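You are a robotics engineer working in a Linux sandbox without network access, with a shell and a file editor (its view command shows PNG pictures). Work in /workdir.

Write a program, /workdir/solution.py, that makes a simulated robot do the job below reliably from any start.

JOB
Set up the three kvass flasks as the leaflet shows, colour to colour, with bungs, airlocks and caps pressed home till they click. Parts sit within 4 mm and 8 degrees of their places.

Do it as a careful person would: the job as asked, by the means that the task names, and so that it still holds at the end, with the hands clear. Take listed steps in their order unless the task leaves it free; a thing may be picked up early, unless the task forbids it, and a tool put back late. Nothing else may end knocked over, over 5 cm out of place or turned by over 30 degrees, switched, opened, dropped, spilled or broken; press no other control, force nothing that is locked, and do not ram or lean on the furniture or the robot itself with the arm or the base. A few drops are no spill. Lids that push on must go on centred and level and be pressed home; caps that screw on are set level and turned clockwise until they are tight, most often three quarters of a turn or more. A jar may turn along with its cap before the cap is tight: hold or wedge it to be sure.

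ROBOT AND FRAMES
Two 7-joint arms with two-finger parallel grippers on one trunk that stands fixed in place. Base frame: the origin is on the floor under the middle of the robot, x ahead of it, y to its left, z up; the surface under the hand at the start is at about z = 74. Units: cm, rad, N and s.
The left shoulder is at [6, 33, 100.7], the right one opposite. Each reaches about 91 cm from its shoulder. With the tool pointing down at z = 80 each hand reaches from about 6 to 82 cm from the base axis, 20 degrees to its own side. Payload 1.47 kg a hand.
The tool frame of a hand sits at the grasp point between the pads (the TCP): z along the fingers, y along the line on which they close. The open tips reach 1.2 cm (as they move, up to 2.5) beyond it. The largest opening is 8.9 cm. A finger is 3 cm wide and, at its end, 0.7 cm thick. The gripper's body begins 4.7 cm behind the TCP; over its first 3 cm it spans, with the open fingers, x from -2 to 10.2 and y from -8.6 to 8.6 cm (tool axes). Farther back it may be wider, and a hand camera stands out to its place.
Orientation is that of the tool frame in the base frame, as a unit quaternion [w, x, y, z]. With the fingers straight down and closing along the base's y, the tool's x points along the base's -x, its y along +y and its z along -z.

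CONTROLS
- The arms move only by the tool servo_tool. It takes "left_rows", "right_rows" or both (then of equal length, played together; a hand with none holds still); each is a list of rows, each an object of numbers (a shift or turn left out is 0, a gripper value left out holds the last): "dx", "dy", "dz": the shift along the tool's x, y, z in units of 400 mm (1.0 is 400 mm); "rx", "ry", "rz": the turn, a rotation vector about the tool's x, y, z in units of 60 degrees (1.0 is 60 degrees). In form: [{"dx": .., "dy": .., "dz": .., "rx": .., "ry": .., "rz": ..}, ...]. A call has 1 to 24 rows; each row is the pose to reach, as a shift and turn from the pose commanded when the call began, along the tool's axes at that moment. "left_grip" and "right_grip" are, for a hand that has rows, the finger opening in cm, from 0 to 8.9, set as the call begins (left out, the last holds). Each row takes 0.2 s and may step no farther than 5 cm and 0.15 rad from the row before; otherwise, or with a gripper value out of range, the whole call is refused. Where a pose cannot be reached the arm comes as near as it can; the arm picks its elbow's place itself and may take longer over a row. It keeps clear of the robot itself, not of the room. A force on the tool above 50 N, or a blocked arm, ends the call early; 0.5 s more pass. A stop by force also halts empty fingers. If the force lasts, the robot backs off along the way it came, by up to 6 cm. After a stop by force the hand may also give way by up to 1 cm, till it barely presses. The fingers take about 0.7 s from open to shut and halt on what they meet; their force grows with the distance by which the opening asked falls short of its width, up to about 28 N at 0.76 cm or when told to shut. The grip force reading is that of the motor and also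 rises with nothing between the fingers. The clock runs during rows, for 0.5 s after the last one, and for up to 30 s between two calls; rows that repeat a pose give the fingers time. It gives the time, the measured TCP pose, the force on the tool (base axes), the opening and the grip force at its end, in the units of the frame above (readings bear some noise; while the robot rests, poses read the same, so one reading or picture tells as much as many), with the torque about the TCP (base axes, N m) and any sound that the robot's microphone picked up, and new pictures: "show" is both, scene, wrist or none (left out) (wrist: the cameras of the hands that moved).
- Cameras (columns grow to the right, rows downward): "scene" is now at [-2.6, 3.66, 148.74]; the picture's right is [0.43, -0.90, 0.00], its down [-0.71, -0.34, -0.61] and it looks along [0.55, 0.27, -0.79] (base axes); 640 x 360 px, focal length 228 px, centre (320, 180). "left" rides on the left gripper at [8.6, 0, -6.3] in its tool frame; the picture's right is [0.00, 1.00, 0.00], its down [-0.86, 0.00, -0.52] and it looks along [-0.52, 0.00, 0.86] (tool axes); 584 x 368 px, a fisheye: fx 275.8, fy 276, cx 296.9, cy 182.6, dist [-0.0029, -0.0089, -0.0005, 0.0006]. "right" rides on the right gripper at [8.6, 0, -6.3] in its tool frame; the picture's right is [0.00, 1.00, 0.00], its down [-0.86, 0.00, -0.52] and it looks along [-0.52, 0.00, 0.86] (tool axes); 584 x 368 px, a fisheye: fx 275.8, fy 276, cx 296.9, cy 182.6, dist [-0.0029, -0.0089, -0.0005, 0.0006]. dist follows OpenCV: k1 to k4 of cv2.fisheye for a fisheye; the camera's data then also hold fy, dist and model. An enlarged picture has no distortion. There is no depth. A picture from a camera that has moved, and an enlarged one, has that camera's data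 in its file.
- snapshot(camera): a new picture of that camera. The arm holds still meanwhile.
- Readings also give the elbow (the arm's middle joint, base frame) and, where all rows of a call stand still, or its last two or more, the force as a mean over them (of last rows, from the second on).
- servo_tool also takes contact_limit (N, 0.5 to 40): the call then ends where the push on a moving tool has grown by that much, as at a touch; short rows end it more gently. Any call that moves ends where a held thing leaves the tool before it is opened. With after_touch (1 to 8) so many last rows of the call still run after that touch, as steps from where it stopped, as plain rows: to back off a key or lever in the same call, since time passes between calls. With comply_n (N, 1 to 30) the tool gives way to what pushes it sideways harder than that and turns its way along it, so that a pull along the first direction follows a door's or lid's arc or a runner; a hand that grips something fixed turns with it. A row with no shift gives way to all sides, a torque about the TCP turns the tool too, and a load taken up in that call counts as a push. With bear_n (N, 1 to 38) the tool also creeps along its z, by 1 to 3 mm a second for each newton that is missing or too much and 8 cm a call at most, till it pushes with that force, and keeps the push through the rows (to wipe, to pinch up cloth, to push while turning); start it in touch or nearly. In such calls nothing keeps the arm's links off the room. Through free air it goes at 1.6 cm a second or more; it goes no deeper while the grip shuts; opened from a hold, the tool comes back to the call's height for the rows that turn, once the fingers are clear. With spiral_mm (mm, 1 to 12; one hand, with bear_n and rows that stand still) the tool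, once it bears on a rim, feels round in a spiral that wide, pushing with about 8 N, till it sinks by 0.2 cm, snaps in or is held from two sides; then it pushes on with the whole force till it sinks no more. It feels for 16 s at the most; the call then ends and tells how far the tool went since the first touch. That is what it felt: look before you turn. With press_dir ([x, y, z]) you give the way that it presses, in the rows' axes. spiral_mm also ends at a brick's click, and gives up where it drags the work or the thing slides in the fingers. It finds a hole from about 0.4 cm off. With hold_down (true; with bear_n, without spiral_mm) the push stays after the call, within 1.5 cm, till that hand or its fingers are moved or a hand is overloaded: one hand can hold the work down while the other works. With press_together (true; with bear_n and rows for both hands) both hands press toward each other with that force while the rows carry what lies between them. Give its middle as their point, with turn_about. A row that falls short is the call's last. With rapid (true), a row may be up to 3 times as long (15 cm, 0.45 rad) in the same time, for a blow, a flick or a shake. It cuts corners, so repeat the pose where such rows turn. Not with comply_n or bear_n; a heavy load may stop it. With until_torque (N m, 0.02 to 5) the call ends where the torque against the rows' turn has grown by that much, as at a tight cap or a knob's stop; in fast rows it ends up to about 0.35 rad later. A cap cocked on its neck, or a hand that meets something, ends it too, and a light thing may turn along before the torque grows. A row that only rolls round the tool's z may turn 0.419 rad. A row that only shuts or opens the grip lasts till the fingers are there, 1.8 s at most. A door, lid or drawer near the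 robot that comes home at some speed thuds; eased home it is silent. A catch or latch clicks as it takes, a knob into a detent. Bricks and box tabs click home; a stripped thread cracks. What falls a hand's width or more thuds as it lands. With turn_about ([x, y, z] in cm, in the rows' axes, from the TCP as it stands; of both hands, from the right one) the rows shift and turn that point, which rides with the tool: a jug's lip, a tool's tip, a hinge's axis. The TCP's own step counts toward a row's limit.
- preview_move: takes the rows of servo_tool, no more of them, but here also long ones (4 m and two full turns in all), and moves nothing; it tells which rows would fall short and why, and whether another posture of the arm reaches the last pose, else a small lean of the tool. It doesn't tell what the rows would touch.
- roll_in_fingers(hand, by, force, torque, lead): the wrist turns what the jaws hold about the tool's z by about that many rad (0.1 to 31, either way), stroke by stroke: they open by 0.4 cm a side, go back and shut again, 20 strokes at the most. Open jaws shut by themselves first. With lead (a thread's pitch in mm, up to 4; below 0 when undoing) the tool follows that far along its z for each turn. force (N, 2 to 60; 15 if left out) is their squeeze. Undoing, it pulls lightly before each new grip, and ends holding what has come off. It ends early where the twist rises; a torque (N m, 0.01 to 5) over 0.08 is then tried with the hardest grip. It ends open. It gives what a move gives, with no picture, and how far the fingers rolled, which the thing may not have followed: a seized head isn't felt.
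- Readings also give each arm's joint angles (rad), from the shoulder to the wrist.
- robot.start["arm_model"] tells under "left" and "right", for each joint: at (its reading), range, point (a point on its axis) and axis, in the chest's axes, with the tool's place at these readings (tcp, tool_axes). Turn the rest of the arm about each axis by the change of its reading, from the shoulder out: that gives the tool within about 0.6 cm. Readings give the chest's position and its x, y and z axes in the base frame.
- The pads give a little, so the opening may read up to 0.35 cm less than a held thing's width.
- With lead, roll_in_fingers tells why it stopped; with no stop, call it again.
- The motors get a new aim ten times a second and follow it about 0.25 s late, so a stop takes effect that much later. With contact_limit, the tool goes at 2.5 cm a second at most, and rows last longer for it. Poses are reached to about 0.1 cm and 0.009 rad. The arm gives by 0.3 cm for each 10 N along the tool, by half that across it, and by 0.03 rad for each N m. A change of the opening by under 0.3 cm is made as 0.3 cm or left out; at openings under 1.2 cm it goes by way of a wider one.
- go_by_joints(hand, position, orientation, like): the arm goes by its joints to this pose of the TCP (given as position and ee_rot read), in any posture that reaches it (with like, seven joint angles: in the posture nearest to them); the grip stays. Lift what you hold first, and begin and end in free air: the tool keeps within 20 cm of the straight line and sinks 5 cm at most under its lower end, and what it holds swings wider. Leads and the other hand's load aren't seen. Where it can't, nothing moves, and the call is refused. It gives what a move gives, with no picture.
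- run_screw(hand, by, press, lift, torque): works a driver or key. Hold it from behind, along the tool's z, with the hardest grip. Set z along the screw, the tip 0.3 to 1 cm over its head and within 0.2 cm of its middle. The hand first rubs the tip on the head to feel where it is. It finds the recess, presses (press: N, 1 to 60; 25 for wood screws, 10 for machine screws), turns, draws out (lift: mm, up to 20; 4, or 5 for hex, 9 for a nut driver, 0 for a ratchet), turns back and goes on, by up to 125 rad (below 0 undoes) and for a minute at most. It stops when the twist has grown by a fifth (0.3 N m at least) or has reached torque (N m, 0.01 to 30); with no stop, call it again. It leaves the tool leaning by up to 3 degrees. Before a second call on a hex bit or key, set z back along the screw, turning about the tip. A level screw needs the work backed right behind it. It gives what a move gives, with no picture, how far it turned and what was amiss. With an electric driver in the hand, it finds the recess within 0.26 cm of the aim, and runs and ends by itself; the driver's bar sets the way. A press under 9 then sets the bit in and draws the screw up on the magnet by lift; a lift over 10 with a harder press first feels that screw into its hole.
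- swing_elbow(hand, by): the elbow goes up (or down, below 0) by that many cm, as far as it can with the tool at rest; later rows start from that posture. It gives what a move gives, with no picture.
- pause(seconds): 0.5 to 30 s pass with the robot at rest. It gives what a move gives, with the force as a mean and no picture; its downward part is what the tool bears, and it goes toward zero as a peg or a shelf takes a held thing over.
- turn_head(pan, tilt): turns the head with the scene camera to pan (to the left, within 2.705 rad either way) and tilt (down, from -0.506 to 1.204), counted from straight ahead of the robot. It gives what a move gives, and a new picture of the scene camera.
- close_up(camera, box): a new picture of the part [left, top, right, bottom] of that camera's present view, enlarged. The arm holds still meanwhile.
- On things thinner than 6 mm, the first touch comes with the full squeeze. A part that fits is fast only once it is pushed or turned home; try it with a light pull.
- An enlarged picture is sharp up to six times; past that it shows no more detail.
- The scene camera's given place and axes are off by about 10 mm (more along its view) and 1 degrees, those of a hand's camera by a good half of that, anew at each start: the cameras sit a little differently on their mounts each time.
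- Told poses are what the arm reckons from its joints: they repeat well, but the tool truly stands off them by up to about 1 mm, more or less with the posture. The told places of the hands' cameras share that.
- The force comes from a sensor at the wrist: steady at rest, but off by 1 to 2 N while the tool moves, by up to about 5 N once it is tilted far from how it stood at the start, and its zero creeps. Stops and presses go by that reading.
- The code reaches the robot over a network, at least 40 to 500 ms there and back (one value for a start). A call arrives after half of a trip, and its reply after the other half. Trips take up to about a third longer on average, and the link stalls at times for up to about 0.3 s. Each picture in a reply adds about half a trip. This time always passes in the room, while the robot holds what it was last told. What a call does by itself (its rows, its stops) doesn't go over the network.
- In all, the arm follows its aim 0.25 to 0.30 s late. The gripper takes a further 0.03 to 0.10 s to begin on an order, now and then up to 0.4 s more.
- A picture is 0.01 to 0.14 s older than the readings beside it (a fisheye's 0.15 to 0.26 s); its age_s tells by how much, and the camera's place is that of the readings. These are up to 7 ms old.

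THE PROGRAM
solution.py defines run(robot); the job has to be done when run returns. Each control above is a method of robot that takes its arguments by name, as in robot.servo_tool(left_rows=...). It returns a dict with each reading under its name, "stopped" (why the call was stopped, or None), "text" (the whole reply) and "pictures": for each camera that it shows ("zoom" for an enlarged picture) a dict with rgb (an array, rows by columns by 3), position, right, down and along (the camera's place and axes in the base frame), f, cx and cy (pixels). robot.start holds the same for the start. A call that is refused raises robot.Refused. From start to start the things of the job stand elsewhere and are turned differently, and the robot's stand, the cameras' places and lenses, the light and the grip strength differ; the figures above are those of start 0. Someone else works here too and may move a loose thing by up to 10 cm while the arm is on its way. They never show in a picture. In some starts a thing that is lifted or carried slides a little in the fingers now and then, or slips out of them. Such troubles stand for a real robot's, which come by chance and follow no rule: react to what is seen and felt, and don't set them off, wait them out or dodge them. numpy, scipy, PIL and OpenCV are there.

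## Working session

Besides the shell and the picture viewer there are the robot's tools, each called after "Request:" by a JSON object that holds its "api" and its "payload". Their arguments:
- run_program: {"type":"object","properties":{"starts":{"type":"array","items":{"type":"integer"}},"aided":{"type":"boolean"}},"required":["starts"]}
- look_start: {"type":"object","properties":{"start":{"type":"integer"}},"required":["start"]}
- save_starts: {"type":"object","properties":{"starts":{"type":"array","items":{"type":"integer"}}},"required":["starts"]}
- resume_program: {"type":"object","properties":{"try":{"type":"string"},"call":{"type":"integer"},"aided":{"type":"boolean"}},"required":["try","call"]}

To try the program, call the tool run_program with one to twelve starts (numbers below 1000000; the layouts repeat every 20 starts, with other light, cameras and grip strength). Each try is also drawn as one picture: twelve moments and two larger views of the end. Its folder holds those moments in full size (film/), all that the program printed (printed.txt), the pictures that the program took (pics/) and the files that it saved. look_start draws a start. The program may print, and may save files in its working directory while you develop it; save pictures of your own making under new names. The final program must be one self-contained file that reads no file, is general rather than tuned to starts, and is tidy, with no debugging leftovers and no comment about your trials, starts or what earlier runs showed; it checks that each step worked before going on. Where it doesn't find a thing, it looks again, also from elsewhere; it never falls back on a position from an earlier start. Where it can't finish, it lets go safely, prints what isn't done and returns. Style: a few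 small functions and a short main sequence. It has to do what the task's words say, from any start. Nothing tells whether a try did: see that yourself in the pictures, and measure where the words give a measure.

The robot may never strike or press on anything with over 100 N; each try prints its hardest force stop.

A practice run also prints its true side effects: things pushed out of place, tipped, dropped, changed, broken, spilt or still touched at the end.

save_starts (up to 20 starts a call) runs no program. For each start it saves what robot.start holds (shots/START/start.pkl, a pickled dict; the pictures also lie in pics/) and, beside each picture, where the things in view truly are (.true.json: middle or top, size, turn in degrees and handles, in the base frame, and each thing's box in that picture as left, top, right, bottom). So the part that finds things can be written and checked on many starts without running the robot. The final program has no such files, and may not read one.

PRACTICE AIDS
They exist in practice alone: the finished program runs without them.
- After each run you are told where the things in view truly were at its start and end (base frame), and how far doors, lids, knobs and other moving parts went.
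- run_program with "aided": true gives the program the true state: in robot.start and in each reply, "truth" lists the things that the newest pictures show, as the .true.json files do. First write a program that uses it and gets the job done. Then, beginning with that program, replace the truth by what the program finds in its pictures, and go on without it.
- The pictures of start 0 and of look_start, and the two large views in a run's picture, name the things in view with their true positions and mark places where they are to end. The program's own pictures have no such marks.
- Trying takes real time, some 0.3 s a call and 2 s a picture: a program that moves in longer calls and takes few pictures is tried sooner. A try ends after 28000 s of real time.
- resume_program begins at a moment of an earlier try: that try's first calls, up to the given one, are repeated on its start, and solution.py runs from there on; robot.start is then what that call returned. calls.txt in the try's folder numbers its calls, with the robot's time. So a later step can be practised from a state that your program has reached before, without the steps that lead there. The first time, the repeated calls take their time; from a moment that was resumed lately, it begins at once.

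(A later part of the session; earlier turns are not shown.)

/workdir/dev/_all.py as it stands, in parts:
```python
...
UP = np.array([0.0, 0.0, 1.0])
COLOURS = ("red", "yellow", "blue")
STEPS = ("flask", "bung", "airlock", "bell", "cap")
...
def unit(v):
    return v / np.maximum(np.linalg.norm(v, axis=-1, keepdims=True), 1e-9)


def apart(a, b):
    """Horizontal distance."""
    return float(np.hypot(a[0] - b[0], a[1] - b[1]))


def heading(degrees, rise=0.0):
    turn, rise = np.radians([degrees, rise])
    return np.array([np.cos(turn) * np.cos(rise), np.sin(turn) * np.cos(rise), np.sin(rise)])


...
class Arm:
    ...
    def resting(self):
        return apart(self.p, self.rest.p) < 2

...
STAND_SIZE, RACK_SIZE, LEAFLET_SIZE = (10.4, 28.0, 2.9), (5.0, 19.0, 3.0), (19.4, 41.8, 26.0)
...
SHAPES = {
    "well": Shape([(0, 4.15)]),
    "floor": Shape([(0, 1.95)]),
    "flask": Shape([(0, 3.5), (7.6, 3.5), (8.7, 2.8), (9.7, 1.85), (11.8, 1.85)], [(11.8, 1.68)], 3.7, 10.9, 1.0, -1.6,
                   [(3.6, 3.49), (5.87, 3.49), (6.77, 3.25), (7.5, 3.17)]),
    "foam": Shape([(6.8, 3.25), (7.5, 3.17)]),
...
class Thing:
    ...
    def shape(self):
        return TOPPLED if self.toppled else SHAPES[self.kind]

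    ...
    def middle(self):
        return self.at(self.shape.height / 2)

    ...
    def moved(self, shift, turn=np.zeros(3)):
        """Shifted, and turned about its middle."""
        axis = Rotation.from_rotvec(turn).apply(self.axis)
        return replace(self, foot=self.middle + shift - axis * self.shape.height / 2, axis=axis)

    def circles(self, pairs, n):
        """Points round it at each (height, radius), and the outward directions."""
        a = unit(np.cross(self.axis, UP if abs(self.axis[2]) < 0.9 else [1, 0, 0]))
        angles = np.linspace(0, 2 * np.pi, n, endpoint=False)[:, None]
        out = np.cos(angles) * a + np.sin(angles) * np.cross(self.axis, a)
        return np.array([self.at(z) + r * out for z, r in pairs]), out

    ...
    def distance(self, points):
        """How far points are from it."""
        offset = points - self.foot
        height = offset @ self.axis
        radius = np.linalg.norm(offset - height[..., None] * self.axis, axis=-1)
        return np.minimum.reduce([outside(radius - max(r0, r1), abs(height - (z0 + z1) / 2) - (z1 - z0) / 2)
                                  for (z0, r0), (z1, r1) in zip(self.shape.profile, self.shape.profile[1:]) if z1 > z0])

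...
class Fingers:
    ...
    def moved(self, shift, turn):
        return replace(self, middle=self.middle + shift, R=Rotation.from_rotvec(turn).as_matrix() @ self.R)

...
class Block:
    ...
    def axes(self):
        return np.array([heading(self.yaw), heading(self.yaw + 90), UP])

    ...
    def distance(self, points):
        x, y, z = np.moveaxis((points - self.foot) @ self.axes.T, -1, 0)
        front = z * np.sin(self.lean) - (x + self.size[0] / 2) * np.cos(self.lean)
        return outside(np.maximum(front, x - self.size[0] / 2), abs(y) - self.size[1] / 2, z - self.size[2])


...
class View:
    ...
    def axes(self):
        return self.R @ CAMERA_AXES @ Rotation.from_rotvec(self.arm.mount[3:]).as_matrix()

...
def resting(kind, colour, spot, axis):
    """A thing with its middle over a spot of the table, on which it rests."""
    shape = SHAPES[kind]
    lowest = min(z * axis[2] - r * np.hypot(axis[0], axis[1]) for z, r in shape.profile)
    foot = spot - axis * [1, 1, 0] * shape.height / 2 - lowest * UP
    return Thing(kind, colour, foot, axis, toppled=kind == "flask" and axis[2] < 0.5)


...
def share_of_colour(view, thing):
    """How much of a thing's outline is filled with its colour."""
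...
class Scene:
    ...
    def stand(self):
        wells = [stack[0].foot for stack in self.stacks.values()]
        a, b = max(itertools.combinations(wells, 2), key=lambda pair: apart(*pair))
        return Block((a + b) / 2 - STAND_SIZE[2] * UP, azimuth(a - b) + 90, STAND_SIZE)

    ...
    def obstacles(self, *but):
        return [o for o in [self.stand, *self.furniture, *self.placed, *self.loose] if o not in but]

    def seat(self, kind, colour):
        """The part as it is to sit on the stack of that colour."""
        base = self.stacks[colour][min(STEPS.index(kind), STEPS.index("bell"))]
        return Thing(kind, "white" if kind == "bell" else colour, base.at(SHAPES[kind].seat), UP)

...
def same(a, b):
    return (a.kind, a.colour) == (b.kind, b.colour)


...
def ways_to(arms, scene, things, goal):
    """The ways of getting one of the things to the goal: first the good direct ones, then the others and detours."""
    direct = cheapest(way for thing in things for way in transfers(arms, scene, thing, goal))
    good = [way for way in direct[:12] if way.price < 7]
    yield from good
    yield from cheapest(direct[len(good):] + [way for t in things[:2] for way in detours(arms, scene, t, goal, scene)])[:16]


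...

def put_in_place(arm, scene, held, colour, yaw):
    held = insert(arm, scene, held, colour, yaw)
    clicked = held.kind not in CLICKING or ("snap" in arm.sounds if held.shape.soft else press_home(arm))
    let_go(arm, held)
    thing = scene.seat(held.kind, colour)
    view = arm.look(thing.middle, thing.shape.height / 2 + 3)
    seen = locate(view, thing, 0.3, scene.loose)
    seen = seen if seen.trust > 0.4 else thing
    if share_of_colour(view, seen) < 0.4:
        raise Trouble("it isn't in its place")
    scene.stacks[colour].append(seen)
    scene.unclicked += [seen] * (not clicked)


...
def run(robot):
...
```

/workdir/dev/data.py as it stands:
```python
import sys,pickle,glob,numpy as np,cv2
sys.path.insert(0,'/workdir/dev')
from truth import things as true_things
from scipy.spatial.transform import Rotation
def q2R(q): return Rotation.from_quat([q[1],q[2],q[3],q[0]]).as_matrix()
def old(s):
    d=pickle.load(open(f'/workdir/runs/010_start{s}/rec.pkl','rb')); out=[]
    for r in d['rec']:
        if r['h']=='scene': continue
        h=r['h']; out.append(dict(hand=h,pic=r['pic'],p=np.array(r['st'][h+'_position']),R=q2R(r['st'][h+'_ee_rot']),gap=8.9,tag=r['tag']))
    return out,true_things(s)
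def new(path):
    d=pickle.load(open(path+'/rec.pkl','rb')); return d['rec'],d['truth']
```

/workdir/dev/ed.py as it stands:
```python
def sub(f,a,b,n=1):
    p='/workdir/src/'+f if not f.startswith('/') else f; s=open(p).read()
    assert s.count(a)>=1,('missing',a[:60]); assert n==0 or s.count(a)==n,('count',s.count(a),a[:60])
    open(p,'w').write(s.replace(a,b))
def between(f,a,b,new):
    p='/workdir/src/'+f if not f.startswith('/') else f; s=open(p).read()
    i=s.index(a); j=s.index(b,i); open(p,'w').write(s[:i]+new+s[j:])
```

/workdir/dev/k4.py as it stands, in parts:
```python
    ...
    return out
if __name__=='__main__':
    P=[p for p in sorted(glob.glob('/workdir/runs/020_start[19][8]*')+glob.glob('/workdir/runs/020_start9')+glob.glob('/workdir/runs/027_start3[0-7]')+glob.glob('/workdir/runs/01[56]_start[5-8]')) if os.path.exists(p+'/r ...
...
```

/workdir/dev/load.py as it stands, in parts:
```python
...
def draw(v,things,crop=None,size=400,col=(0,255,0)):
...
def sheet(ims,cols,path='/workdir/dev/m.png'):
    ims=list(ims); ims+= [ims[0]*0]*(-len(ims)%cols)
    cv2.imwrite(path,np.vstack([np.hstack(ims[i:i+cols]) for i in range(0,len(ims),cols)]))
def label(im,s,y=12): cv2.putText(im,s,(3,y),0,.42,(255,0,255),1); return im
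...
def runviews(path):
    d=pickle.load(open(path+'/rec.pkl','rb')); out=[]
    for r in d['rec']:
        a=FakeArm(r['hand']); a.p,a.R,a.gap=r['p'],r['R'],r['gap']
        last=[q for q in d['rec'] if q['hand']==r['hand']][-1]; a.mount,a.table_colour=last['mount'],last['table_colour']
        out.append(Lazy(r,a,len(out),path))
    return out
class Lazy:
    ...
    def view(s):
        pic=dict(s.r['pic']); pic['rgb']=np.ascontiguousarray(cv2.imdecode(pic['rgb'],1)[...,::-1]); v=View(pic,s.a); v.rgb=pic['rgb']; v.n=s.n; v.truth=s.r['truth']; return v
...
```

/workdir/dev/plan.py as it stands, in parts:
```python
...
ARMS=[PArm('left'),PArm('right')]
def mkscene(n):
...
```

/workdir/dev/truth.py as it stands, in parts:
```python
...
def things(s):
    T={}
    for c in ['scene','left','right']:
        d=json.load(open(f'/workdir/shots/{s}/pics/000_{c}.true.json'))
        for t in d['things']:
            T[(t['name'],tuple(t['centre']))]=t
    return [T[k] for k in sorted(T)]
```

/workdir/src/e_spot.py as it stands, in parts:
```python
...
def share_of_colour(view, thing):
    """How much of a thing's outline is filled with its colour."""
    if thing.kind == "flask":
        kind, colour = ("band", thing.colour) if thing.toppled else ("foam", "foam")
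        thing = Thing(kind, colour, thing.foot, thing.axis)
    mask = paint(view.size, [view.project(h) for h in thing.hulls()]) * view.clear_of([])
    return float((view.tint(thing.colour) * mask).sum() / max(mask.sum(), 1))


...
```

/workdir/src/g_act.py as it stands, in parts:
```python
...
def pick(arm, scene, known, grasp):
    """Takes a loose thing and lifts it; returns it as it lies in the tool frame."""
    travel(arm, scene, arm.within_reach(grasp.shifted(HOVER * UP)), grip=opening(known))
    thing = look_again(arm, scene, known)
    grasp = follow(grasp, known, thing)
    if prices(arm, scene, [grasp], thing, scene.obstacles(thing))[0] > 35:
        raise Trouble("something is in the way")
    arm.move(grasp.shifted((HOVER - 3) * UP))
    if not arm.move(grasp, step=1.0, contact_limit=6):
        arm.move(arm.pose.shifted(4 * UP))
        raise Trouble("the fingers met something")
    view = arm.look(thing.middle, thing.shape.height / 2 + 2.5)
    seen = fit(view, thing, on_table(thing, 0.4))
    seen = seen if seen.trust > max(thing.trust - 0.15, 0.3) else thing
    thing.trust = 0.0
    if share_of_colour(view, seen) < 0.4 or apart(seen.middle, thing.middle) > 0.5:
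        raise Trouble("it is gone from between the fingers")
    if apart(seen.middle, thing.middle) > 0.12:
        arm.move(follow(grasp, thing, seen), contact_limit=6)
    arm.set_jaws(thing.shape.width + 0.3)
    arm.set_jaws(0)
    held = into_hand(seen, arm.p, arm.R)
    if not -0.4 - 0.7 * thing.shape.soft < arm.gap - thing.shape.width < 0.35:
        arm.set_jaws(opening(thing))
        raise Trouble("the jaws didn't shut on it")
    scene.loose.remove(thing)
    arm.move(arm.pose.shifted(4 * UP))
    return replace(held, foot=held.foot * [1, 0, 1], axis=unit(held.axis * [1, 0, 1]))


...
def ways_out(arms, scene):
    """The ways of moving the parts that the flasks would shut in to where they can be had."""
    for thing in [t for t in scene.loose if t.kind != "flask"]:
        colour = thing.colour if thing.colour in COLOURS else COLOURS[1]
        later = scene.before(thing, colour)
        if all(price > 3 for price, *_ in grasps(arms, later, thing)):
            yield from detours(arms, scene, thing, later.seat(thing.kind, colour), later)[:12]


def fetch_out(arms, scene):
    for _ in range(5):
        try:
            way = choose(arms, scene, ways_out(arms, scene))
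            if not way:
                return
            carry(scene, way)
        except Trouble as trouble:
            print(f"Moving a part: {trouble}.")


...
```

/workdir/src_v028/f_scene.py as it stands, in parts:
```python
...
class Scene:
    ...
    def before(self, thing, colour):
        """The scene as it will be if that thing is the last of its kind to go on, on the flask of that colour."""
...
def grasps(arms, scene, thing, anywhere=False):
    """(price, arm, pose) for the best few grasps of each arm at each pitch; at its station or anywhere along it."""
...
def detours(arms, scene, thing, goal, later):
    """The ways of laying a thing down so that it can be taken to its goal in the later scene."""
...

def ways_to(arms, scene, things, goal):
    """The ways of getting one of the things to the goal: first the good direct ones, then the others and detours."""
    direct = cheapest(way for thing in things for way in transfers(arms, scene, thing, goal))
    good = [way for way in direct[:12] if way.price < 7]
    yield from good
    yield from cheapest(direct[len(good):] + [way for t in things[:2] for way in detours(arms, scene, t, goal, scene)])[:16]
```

```bash
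cd /workdir && grep -n "pick:" runs/028_start43/log.txt | head -12; grep -n "bell" runs/028_start50/log.txt | grep "pick:\|look_again" | cut -c1-200; cd dev; cat > k6.py <<'EOF'
from load import *
ims=[]
for run,sel in(('028_start43',lambda o:o.kind=='flask' and o.lying),('028_start50',lambda o:o.kind=='bell')):
    for l in runviews('/workdir/runs/'+run):
        for w,i,o,ways in l.fits:
            if w=='pick' and sel(o):
                v=l.view(); o.toppled=o.kind=='flask'
                ims.append(label(draw(v,[o],size=380),f"{run[-2:]} v{l.n} tr{o.trust:.2f} share {share_of_colour(v,o):.2f}"))
sheet(ims[:12],4)
EOF
python3 k6.py
```

```text
25: 116.8    v14 pick: red flask [58.3  32.22 79.76] tilt 0.0 tr 0.76 moved [ 0.01 -0.03  0.  ]
39: 167.8    v18 pick: red flask [68.54 30.   77.36] tilt 90.0 tr 0.47 moved [-0.46  0.08  0.  ]
50: 222.1    v23 pick: red flask [68.59 29.98 77.36] tilt 90.0 tr 0.48 moved [-0.45  0.06  0.  ]
61: 277.3    v28 pick: red flask [69.21 29.81 77.36] tilt 90.0 tr 0.46 moved [ 0.22 -0.11  0.  ]
74: 333.3    v33 pick: red flask [69.05 29.88 77.36] tilt 90.0 tr 0.50 moved [0.11 0.01 0.  ]
83: 366.5    v36 pick: yellow flask [73.08 22.43 79.76] tilt 0.0 tr 0.69 moved [0.   0.01 0.  ]
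96: 400.5    v42 pick: blue flask [46.95 34.3  79.76] tilt 0.0 tr 0.75 moved [ 0.02 -0.05  0.  ]
112: 443.1    v48 pick: red flask [42.33 10.61 77.36] tilt 90.0 tr 0.50 moved [-0.12 -0.1   0.  ]
125: 498.7    v53 pick: red flask [42.29 10.53 77.36] tilt 90.0 tr 0.43 moved [0.06 0.   0.  ]
134: 527.5    v56 pick: red flask [48.08 18.38 79.76] tilt 0.0 tr 0.70 moved [-0.    0.03  0.  ]
167: 569.1    v62 pick: red bung [ 41.69 -19.5   75.06] tilt 0.0 tr 0.56 moved [ 0.01 -0.04  0.  ]
187: 619.4    v68 pick: yellow bung [ 65.29 -14.32  75.06] tilt 0.0 tr 0.09 moved [-0.28 -0.28  0.  ]
184: 564.6    v67 look_again: white bell [74.64 17.6  75.64] tilt 0.0 tr 0.84 moved [-0.09 -0.11  0.  ]
186: 571.1    v68 pick: white bell [74.63 17.56 75.64] tilt 0.0 tr 0.88 moved [-0.01 -0.04  0.  ]
197: 604.2    v73 look_again: white bell [64.5  -9.7  75.64] tilt 0.0 tr 0.78 moved [ 0.03 -0.13  0.  ]
199: 610.8    v74 pick: white bell [64.82 -9.71 75.64] tilt 0.0 tr 0.63 moved [ 0.32 -0.01  0.  ]
202: 621.8    v75 look_again: white bell [72.57 10.57 75.64] tilt 0.0 tr 0.89 moved [ 0.03 -0.06  0.  ]
204: 628.5    v76 pick: white bell [72.53 10.51 75.64] tilt 0.0 tr 0.90 moved [-0.04 -0.06  0.  ]
215: 706.8    v87 look_again: white bell [64.33 -9.54 75.64] tilt 0.0 tr 0.79 moved [-0.13  0.03  0.  ]
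217: 713.4    v88 pick: white bell [64.38 -9.55 75.64] tilt 0.0 tr 0.83 moved [ 0.04 -0.01  0.  ]
220: 739.9    v92 look_again: white bell [64.42 -9.56 75.64] tilt 0.0 tr 0.99 moved [-0.03 -0.02  0.  ]
222: 746.7    v93 pick: white bell [64.39 -9.57 75.64] tilt 0.0 tr 0.93 moved [-0.03 -0.01  0.  ]
```

View /workdir/dev/m.png

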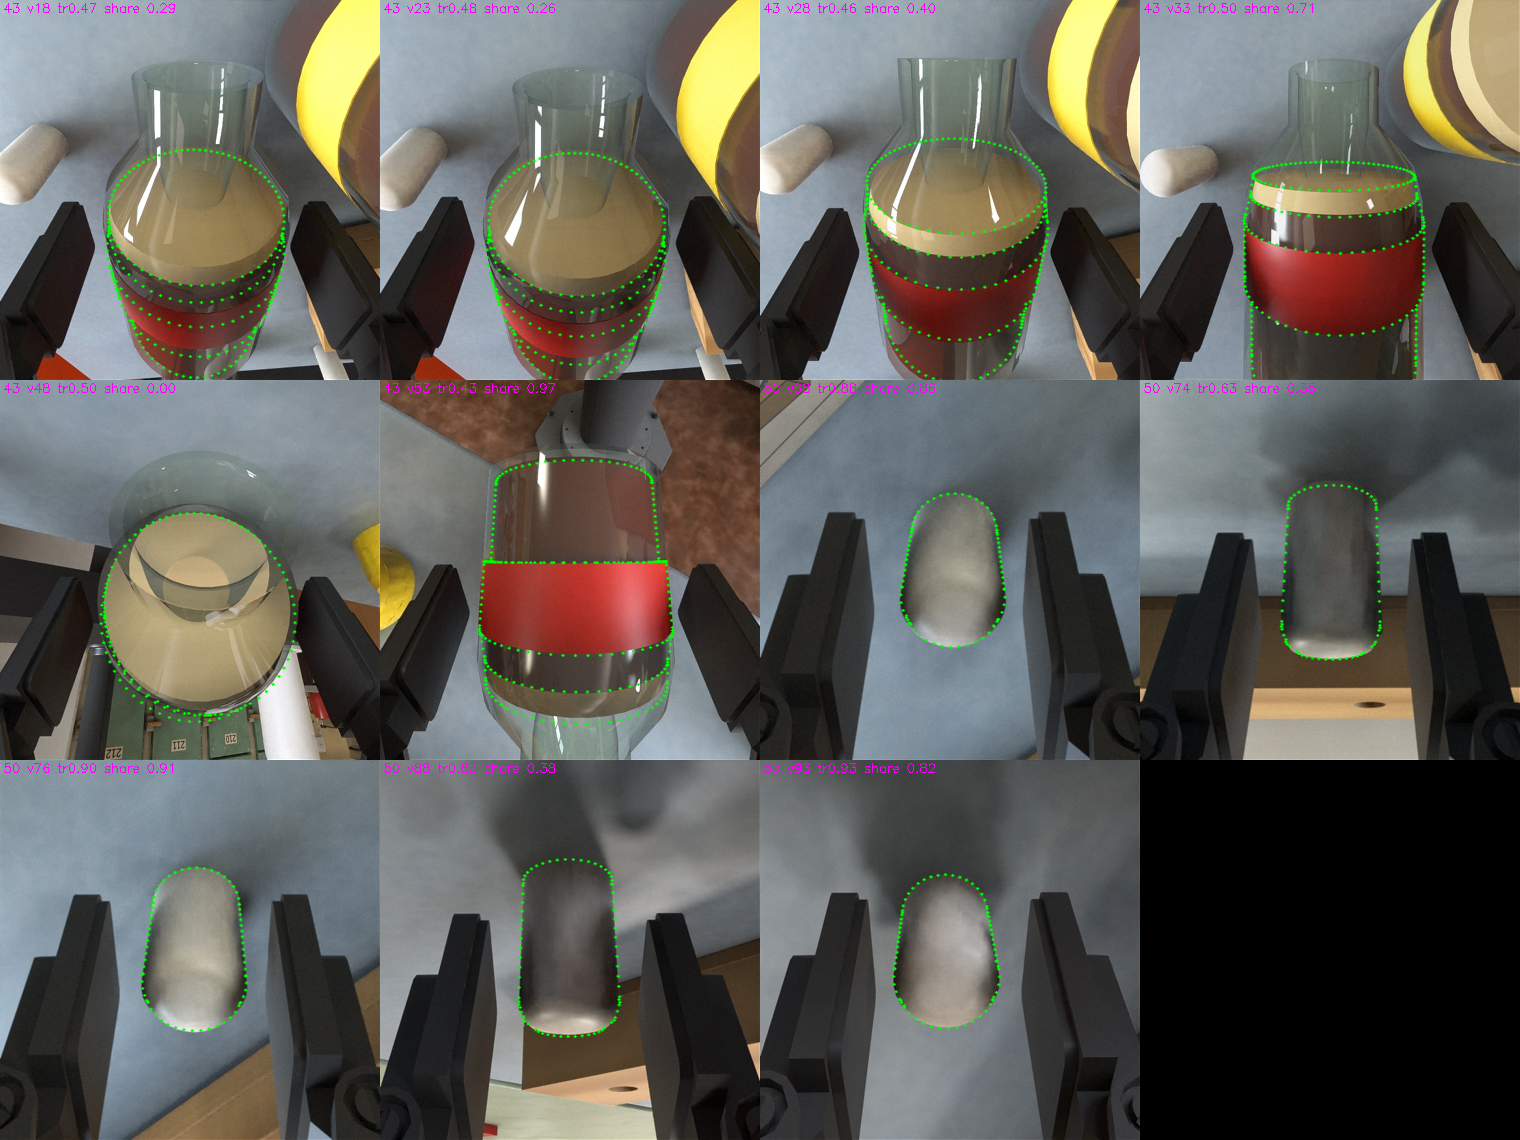

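```bash
cd /workdir/dev; cat > k7.py <<'EOF'
from load import *
import multiprocessing as mp, os
cv2.setNumThreads(1)
def one(path):
    out=[]
    for l in runviews(path):
        for w,i,o,ways in l.fits:
            if w in('pick','put_in_place'):
                v=l.view(); o.toppled=o.kind=='flask' and o.lying
                s=share_of_colour(v,o)
                if o.toppled: s=max(s,share_of_colour(v,replace(o,toppled=False)))
                out.append((os.path.basename(path),l.n,w,o.kind,o.colour,o.trust,s,i.trust,apart(i.middle,o.middle)))
    return out
if __name__=='__main__':
    P=[p for p in sorted(glob.glob('/workdir/runs/02[078]_*')+glob.glob('/workdir/runs/01[56]_*')) if os.path.exists(p+'/rec.pkl')]
    with mp.Pool(2) as pool: R=sum(pool.map(one,P),[])
    pickle.dump(R,open('presence.pkl','wb'))
    for w in('pick','put_in_place'):
        for k in STEPS:
            r=[x for x in R if x[2]==w and x[3]==k]
            print(w,k,len(r),'trust pct',np.percentile([x[5] for x in r],[5,10,50]),'share pct',np.percentile([x[6] for x in r],[5,10,50]))
            for x in r:
                if x[5]<0.4 or x[6]<0.55: print('      ',x[0],x[1],x[4],'tr %.2f share %.2f before %.2f moved %.2f'%x[5:])
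EOF
time python3 k7.py
```

```text
pick flask 222 trust pct [0.42 0.5  0.61] share pct [0.66 0.9  0.95]
       015_start5 26 blue tr 0.11 share 0.02 before 0.69 moved 0.52
       016_start13 14 red tr 0.14 share 0.00 before 0.77 moved 0.15
       016_start17 27 yellow tr 0.09 share 0.00 before 0.62 moved 0.23
       016_start19 14 red tr 0.07 share 0.00 before 0.63 moved 0.48
       016_start4 29 blue tr 0.08 share 0.00 before 0.68 moved 0.42
       027_start24 20 yellow tr 0.09 share 0.04 before 0.65 moved 0.44
       028_start41 26 blue tr 0.12 share 0.00 before 0.58 moved 0.15
       028_start42 20 yellow tr 0.09 share 0.00 before 0.57 moved 0.32
       028_start44 14 red tr 0.10 share 0.00 before 0.70 moved 0.24
       028_start46 20 yellow tr 0.13 share 0.03 before 0.75 moved 0.27
       028_start48 14 red tr 0.12 share 0.00 before 0.62 moved 0.25
pick bung 194 trust pct [0.49 0.56 0.88] share pct [0.9  0.92 0.96]
       015_start8 32 red tr 0.06 share 0.00 before 0.42 moved 0.41
       028_start43 68 yellow tr 0.09 share 0.00 before 0.72 moved 0.40
       028_start45 38 yellow tr 0.08 share 0.06 before 0.65 moved 0.41
pick airlock 227 trust pct [0.52 0.61 0.75] share pct [0.82 0.87 0.93]
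       016_start12 53 red tr 0.47 share 0.44 before 0.55 moved 0.05
       020_start12 50 red tr 0.43 share 0.47 before 0.65 moved 0.07
       020_start16 62 blue tr 0.33 share 0.00 before 0.64 moved 0.29
       020_start18 50 red tr 0.13 share 0.00 before 0.54 moved 0.02
       027_start28 50 red tr 0.23 share 0.00 before 0.67 moved 0.74
pick bell 177 trust pct [0.55 0.65 0.88] share pct [0.49 0.64 0.87]
       016_start12 74 white tr 0.19 share 0.00 before 0.97 moved 0.32
       016_start6 82 white tr 0.33 share 0.03 before 0.24 moved 0.12
       016_start7 68 white tr 0.82 share 0.52 before 0.97 moved 0.05
       016_start7 80 white tr 0.71 share 0.49 before 1.00 moved 0.01
       020_start16 100 white tr 0.78 share 0.41 before 0.96 moved 0.09
       020_start9 74 white tr 0.24 share 0.00 before 0.96 moved 0.54
       020_start9 91 white tr 0.79 share 0.45 before 0.90 moved 0.04
       027_start36 68 white tr 0.61 share 0.53 before 0.95 moved 0.13
       028_start40 68 white tr 0.86 share 0.45 before 0.96 moved 0.03
       028_start40 74 white tr 0.86 share 0.47 before 0.99 moved 0.05
       028_start41 73 white tr 0.55 share 0.55 before 0.93 moved 0.16
       028_start50 74 white tr 0.63 share 0.35 before 0.78 moved 0.32
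       028_start50 88 white tr 0.83 share 0.38 before 0.79 moved 0.04
pick cap 176 trust pct [0.53 0.58 0.82] share pct [0.9  0.92 0.96]
       027_start29 102 yellow tr 0.08 share 0.00 before 0.84 moved 0.29
put_in_place flask 137 trust pct [0.46 0.49 0.55] share pct [0.94 0.95 0.97]
put_in_place bung 137 trust pct [0.89 0.9  0.93] share pct [0.95 0.95 0.97]
put_in_place airlock 132 trust pct [0.59 0.62 0.67] share pct [0.83 0.86 0.93]
put_in_place bell 130 trust pct [0.93 0.94 0.99] share pct [0.74 0.78 0.82]
put_in_place cap 130 trust pct [0.92 0.93 0.96] share pct [0.98 0.98 0.99]
real	0m19.861s
user	0m29.821s
sys	0m6.928s
```

```bash
cd /workdir/dev; cat > e_k.py <<'EOF'
from ed import *
sub('e_spot.py','''        kind, colour = ("band", thing.colour) if thing.toppled else ("foam", "foam")
        thing = Thing(kind, colour, thing.foot, thing.axis)
''','''        return max(share_of_colour(view, Thing(*part, thing.foot, thing.axis)) for part in (("band", thing.colour), ("foam", "foam")))
''')
sub('g_act.py','if share_of_colour(view, seen) < 0.4 or apart','if share_of_colour(view, seen) < 0.2 or apart')
EOF
python3 e_k.py; cat plan.py; cat t8.py; cat exp_flip.py; cat resume_pre.py; cat exp_pre.py
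```

```text
from load import *
import re,time
RUN={0:'012',1:'013',2:'013',3:'013',5:'015',8:'015',10:'015',11:'015'}
class PArm(Arm):
    def __init__(s,name):
        s.name=name; s.side=1 if name=='left' else -1; s.shoulder=np.array([6,33.*s.side,100.7])
        s.rest=Pose(np.array([28.0,52.0*s.side,112.0]),60.0*s.side,0.0); s.p=s.rest.p; s.pose=s.rest; s.gap=8.9
ARMS=[PArm('left'),PArm('right')]
def mkscene(n):
    path=f"/workdir/runs/{RUN.get(n,'016')}_start{n}"; c=f'/workdir/dev/cache_scene{n}.pkl'
    if not os.path.exists(c):
        d=pickle.load(open(path+'/rec.pkl','rb')); T={}
        for r in d['rec'][:13]:
            for t in r['truth']: T[t['name'],tuple(t['centre'])]=t
        pickle.dump((list(T.values()),d['furniture']),open(c,'wb'))
    T,F=pickle.load(open(c,'rb'))
    st=[t for t in T if 'stand' in t['name']][0]; mid=np.array(st['centre']); h=heading(st['yaw'])
    sc=Scene({c:Thing('well',c,np.r_[(mid+k*8.8*h)[:2],76.9],UP) for c,k in zip(COLOURS,(-1,0,1))})
    sc.furniture=[Block(**f) for f in F]
    for t in T:
        if t is st: continue
        col,kind=tname(t); spot=np.r_[t['centre'][:2],74.]
        if kind=='airlock': th=resting(kind,col,spot,heading(t['yaw']-90)) if t['centre'][2]<77 else Thing(kind,col,spot+IN_RACK*UP,UP)
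        else: th=resting(kind,col,spot,UP)
        sc.loose.append(th)
    return sc
import os
from plan import *
from multiprocessing import Pool
def one(n):
    sc=mkscene(n); row=[]; t0=time.process_time()
    for _ in range(5):
        w=next(ways_out(ARMS,sc),None)
        if not w: break
        row.append(f'[out {w.thing} {w.thing.middle[:2]} {w.price:.0f} {w.arm.name[0]}]'); sc.loose.remove(w.thing); sc.loose.append(w.place)
    t1=time.process_time()-t0
    for kind,col in itertools.product(STEPS,COLOURS):
        goal=sc.seat(kind,col); things=[t for t in sc.loose if same(t,goal)]
        w=next(ways_to(ARMS,sc,things,goal),None)
        row.append(f"{w.price:.0f}{'' if w.place is goal else 'd'}" if w else f'NONE({kind[:2]} {things[0].middle[:2]})')
        sc.loose.remove(w.thing if w else things[0]); sc.stacks[col].append(goal)
    return f'{n:2d} {t1:.0f}s '+' '.join(row)
if __name__=='__main__':
    with Pool(2) as P: print('\n'.join(P.map(one,[int(a) for a in sys.argv[1:]] or range(20))))

def run(robot):
    arms = [Arm(robot, "left"), Arm(robot, "right")]
    scene = survey(arms)
    def get(kind,colour): return [t for t in scene.loose if (t.kind,t.colour)==(kind,colour) and t.upright][0]
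    def put(thing,axes):
        ways=cheapest(w for spot in free_spots(scene) for a in axes for w in transfers(arms,scene,thing,resting(thing.kind,thing.colour,spot,a)))
        way=choose(arms,scene,ways[:20]); carry(scene,way); return scene.loose[-1]
    side=[heading(a) for a in range(0,360,45)]
    done=[]
    for kind,colour,inv in (("cap","red",1),("bell","white",1),("bung","yellow",1),("cap","blue",0),("bell","white",0)):
        try:
            t=put(get(kind,colour),side)
            if inv: t=put(t,[-UP])
            done.append(t); scene.fallen.add((kind,colour))
        except Exception as e: print('laying',kind,colour,repr(e))
    for t in done: scene.loose.remove(t)
    for arm in arms:
        take_turn(arm,arms,scene); rise(arm,scene.table+35)
        scene.learn([thing for view in overview(arm, scene.stand.foot) for thing in scene.spot(view)])
    for t in scene.loose: print(t,t.middle.round(1),t.axis.round(2),round(t.trust,2))
    for kind, colour in itertools.product(STEPS, COLOURS * 2):
        if scene.lacking(colour)[:1] == (kind,):
            install(arms, scene, kind, colour)
        click_home(arms, scene, scene.stacks[colour][-1])
    for arm in arms:
        withdraw(arm, scene)
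    report(scene)

def _prep(robot):
    import pickle
    robot.start['pictures']={h:robot.snapshot(camera=h)['pictures'][h] for h in('left','right')}
    if 'arm_model' not in robot.start: robot.start['arm_model']={h:{'point':[[6.03,33*s,0]]} for h,s in(('left',1),('right',-1))}

_run0=run
def run(robot):
    _prep(robot); _run0(robot)
```

```bash
cd /workdir/dev; cat > t12.py <<'EOF'
import os
from plan import *
from multiprocessing import Pool
from collections import Counter
def surf(t): return np.vstack([t.circles([(z,np.interp(z,*np.transpose(t.shape.profile))) for z in np.linspace(0.06,t.shape.height-0.01,12)],16)[0].reshape(-1,3)])
def name(sc,o): return o.kind if isinstance(o,Thing) else 'leaflet' if o.lean else 'stand' if o.size==STAND_SIZE else 'rack'
def drop(sc,kind,col,rng,axes):
    while 1:
        spot=sc.stand.foot+[rng.uniform(-16,14),rng.uniform(-22,30) if kind=='flask' else rng.uniform(-22,22),0]; ax=axes(rng)
        t=resting(kind,col,spot,ax); obs=sc.obstacles()
        if min(o.distance(surf(t)).min() for o in obs)<0.05: continue
        d=np.cross(ax,UP) if t.lying else heading(rng.uniform(0,360))
        for k in range(60):
            n=t.moved(0.2*unit(d)); g=[o.distance(surf(n)).min() for o in obs]
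            if min(g)<0: return t,name(sc,obs[int(np.argmin(g))])
            t=n
        if t.middle[0]>sc.stand.foot[0]-19: return t,'free'
def one(a):
    n,kind=a; rng=np.random.default_rng(n); sc=mkscene(n%20); col='white' if kind=='bell' else 'yellow'
    for k,c in itertools.product(STEPS[:STEPS.index(kind)+1],COLOURS):
        g=sc.seat(k,c); sc.loose.remove([t for t in sc.loose if same(t,g)][0])
        if (k,c)!=(kind,'yellow'): sc.stacks[c].append(g)
    t,blk=drop(sc,kind,col,rng,lambda r:heading(r.uniform(0,360),r.choice(SHAPES[kind].rises)) if kind in('flask','airlock') or r.random()<.6 else UP*r.choice([-1,1]))
    sc.loose.append(t); goal=sc.seat(kind,'yellow'); steps=[]
    for _ in range(4):
        w=next(ways_to(ARMS,sc,[t],goal),None)
        if not w: break
        steps.append(f"{w.price:.0f}"+('' if w.thing is t else w.thing.kind))
        if w.place is goal: return kind,blk,True,n,steps,t.middle-sc.stand.foot,t.axis
        sc.loose.remove(w.thing); sc.loose.append(w.place)
        if w.thing is t: t=w.place
    return kind,blk,False,n,steps,t.middle-sc.stand.foot,t.axis
if __name__=='__main__':
    N=int(sys.argv[2])
    with Pool(2) as P: R=P.map(one,[(n,k) for k in sys.argv[1].split(',') for n in range(N)],1)
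    for k,v in sorted(Counter(r[:3] for r in R).items()): print(k,v)
    for r in R:
        if not r[2]: print(r)
EOF
time python3 t12.py flask 40
```

```text
('flask', 'airlock', True) 3
('flask', 'bell', False) 2
('flask', 'bell', True) 9
('flask', 'free', False) 1
('flask', 'free', True) 18
('flask', 'leaflet', True) 2
('flask', 'stand', False) 1
('flask', 'stand', True) 4
('flask', 'free', False, 0, [], array([12.26,  8.43,  3.5 ]), array([1.  , 0.02, 0.  ]))
('flask', 'bell', False, 21, [], array([-13.81,   6.83,   3.5 ]), array([ 0.99, -0.12,  0.  ]))
('flask', 'stand', False, 23, [], array([-10.1 ,   2.98,   3.5 ]), array([-0.32,  0.95,  0.  ]))
('flask', 'bell', False, 37, [], array([-10.22,  -7.3 ,   3.5 ]), array([-0.27, -0.96,  0.  ]))
real	7m43.849s
user	15m14.807s
sys	0m0.232s
```

```bash
cd /workdir/dev; cat > e_k.py <<'EOF'
from ed import *
between('f_scene.py','def ways_to(','    direct =','''def destined(scene, thing):
    """The scene as it will be when a loose part's turn comes, and its seat there."""
    colour = thing.colour if thing.colour in COLOURS else COLOURS[1]
    later = scene.before(thing, colour)
    return later.seat(thing.kind, colour), later


def ways_to(arms, scene, things, goal):
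    """The ways of getting one of the things to the goal: good direct ones, others and detours, then making room."""
''')
s=open('/workdir/src/f_scene.py').read()
s=s.rstrip('\n')+'''
    for other in sorted(scene.loose, key=lambda t: things[0].distance(t.middle))[1:3]:
        if other.trust and other.colour != "foam" and things[0].distance(other.middle) < other.shape.radius + 4:
            yield from detours(arms, scene, other, *destined(scene, other))[:6]
'''
open('/workdir/src/f_scene.py','w').write(s)
between('g_act.py','        colour = thing.colour if thing.colour in COLOURS','def fetch_out','''        goal, later = destined(scene, thing)
        if all(price > 3 for price, *_ in grasps(arms, later, thing)):
            yield from detours(arms, scene, thing, goal, later)[:12]


''')
sub('g_act.py','itertools.product(STEPS, COLOURS * 2)','itertools.product(STEPS * 2, COLOURS * 2)')
sub('/workdir/dev/plan.py','        sc.loose.append(th)','        th.trust=0.7; sc.loose.append(th)')
EOF
python3 e_k.py; ./mk.sh; (time python3 t12.py bung,airlock,bell,cap 16) 2>&1
```

```text
1530 dev/_all.py
unused: []
('airlock', 'bell', True) 2
('airlock', 'cap', True) 1
('airlock', 'free', True) 3
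('airlock', 'stand', False) 2
('airlock', 'stand', True) 8
('bell', 'free', True) 8
('bell', 'stand', False) 3
('bell', 'stand', True) 5
('bung', 'airlock', True) 1
('bung', 'bell', True) 3
('bung', 'free', True) 4
('bung', 'leaflet', True) 1
('bung', 'stand', False) 4
('bung', 'stand', True) 3
('cap', 'free', True) 6
('cap', 'rack', True) 1
('cap', 'stand', False) 3
('cap', 'stand', True) 6
('bung', 'stand', False, 1, ['4bell'], array([-1.79, 16.41,  1.9 ]), array([ 0.95, -0.32,  0.  ]))
('bung', 'stand', False, 3, ['4cap'], array([-6.93, -6.92,  1.71]), array([0.48, 0.76, 0.44]))
('bung', 'stand', False, 6, [], array([  2.83, -16.02,   1.9 ]), array([-1.  ,  0.02,  0.  ]))
('bung', 'stand', False, 14, [], array([ 7.42, -7.98,  1.2 ]), array([ 0.,  0., -1.]))
('airlock', 'stand', False, 13, ['4cap'], array([ 6.79, 14.36,  1.8 ]), array([ 0.37, -0.93,  0.  ]))
('airlock', 'stand', False, 14, [], array([ 8.16, -5.88,  1.8 ]), array([-0.29, -0.96,  0.  ]))
('bell', 'stand', False, 1, [], array([-2.1 , 15.46,  1.06]), array([ 0.95, -0.32,  0.  ]))
('bell', 'stand', False, 3, ['4cap'], array([-6.26, -7.35,  1.06]), array([0.54, 0.84, 0.  ]))
('bell', 'stand', False, 14, [], array([ 6.66, -8.91,  1.7 ]), array([ 0.,  0., -1.]))
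('cap', 'stand', False, 1, [], array([-1.79, 16.41,  2.14]), array([ 0.95, -0.32,  0.  ]))
('cap', 'stand', False, 10, [], array([ 7.36, -0.22,  1.2 ]), array([ 0.,  0., -1.]))
('cap', 'stand', False, 14, [], array([ 7.67, -7.67,  1.2 ]), array([ 0.,  0., -1.]))

real	4m2.752s
user	7m44.143s
sys	0m0.175s
```

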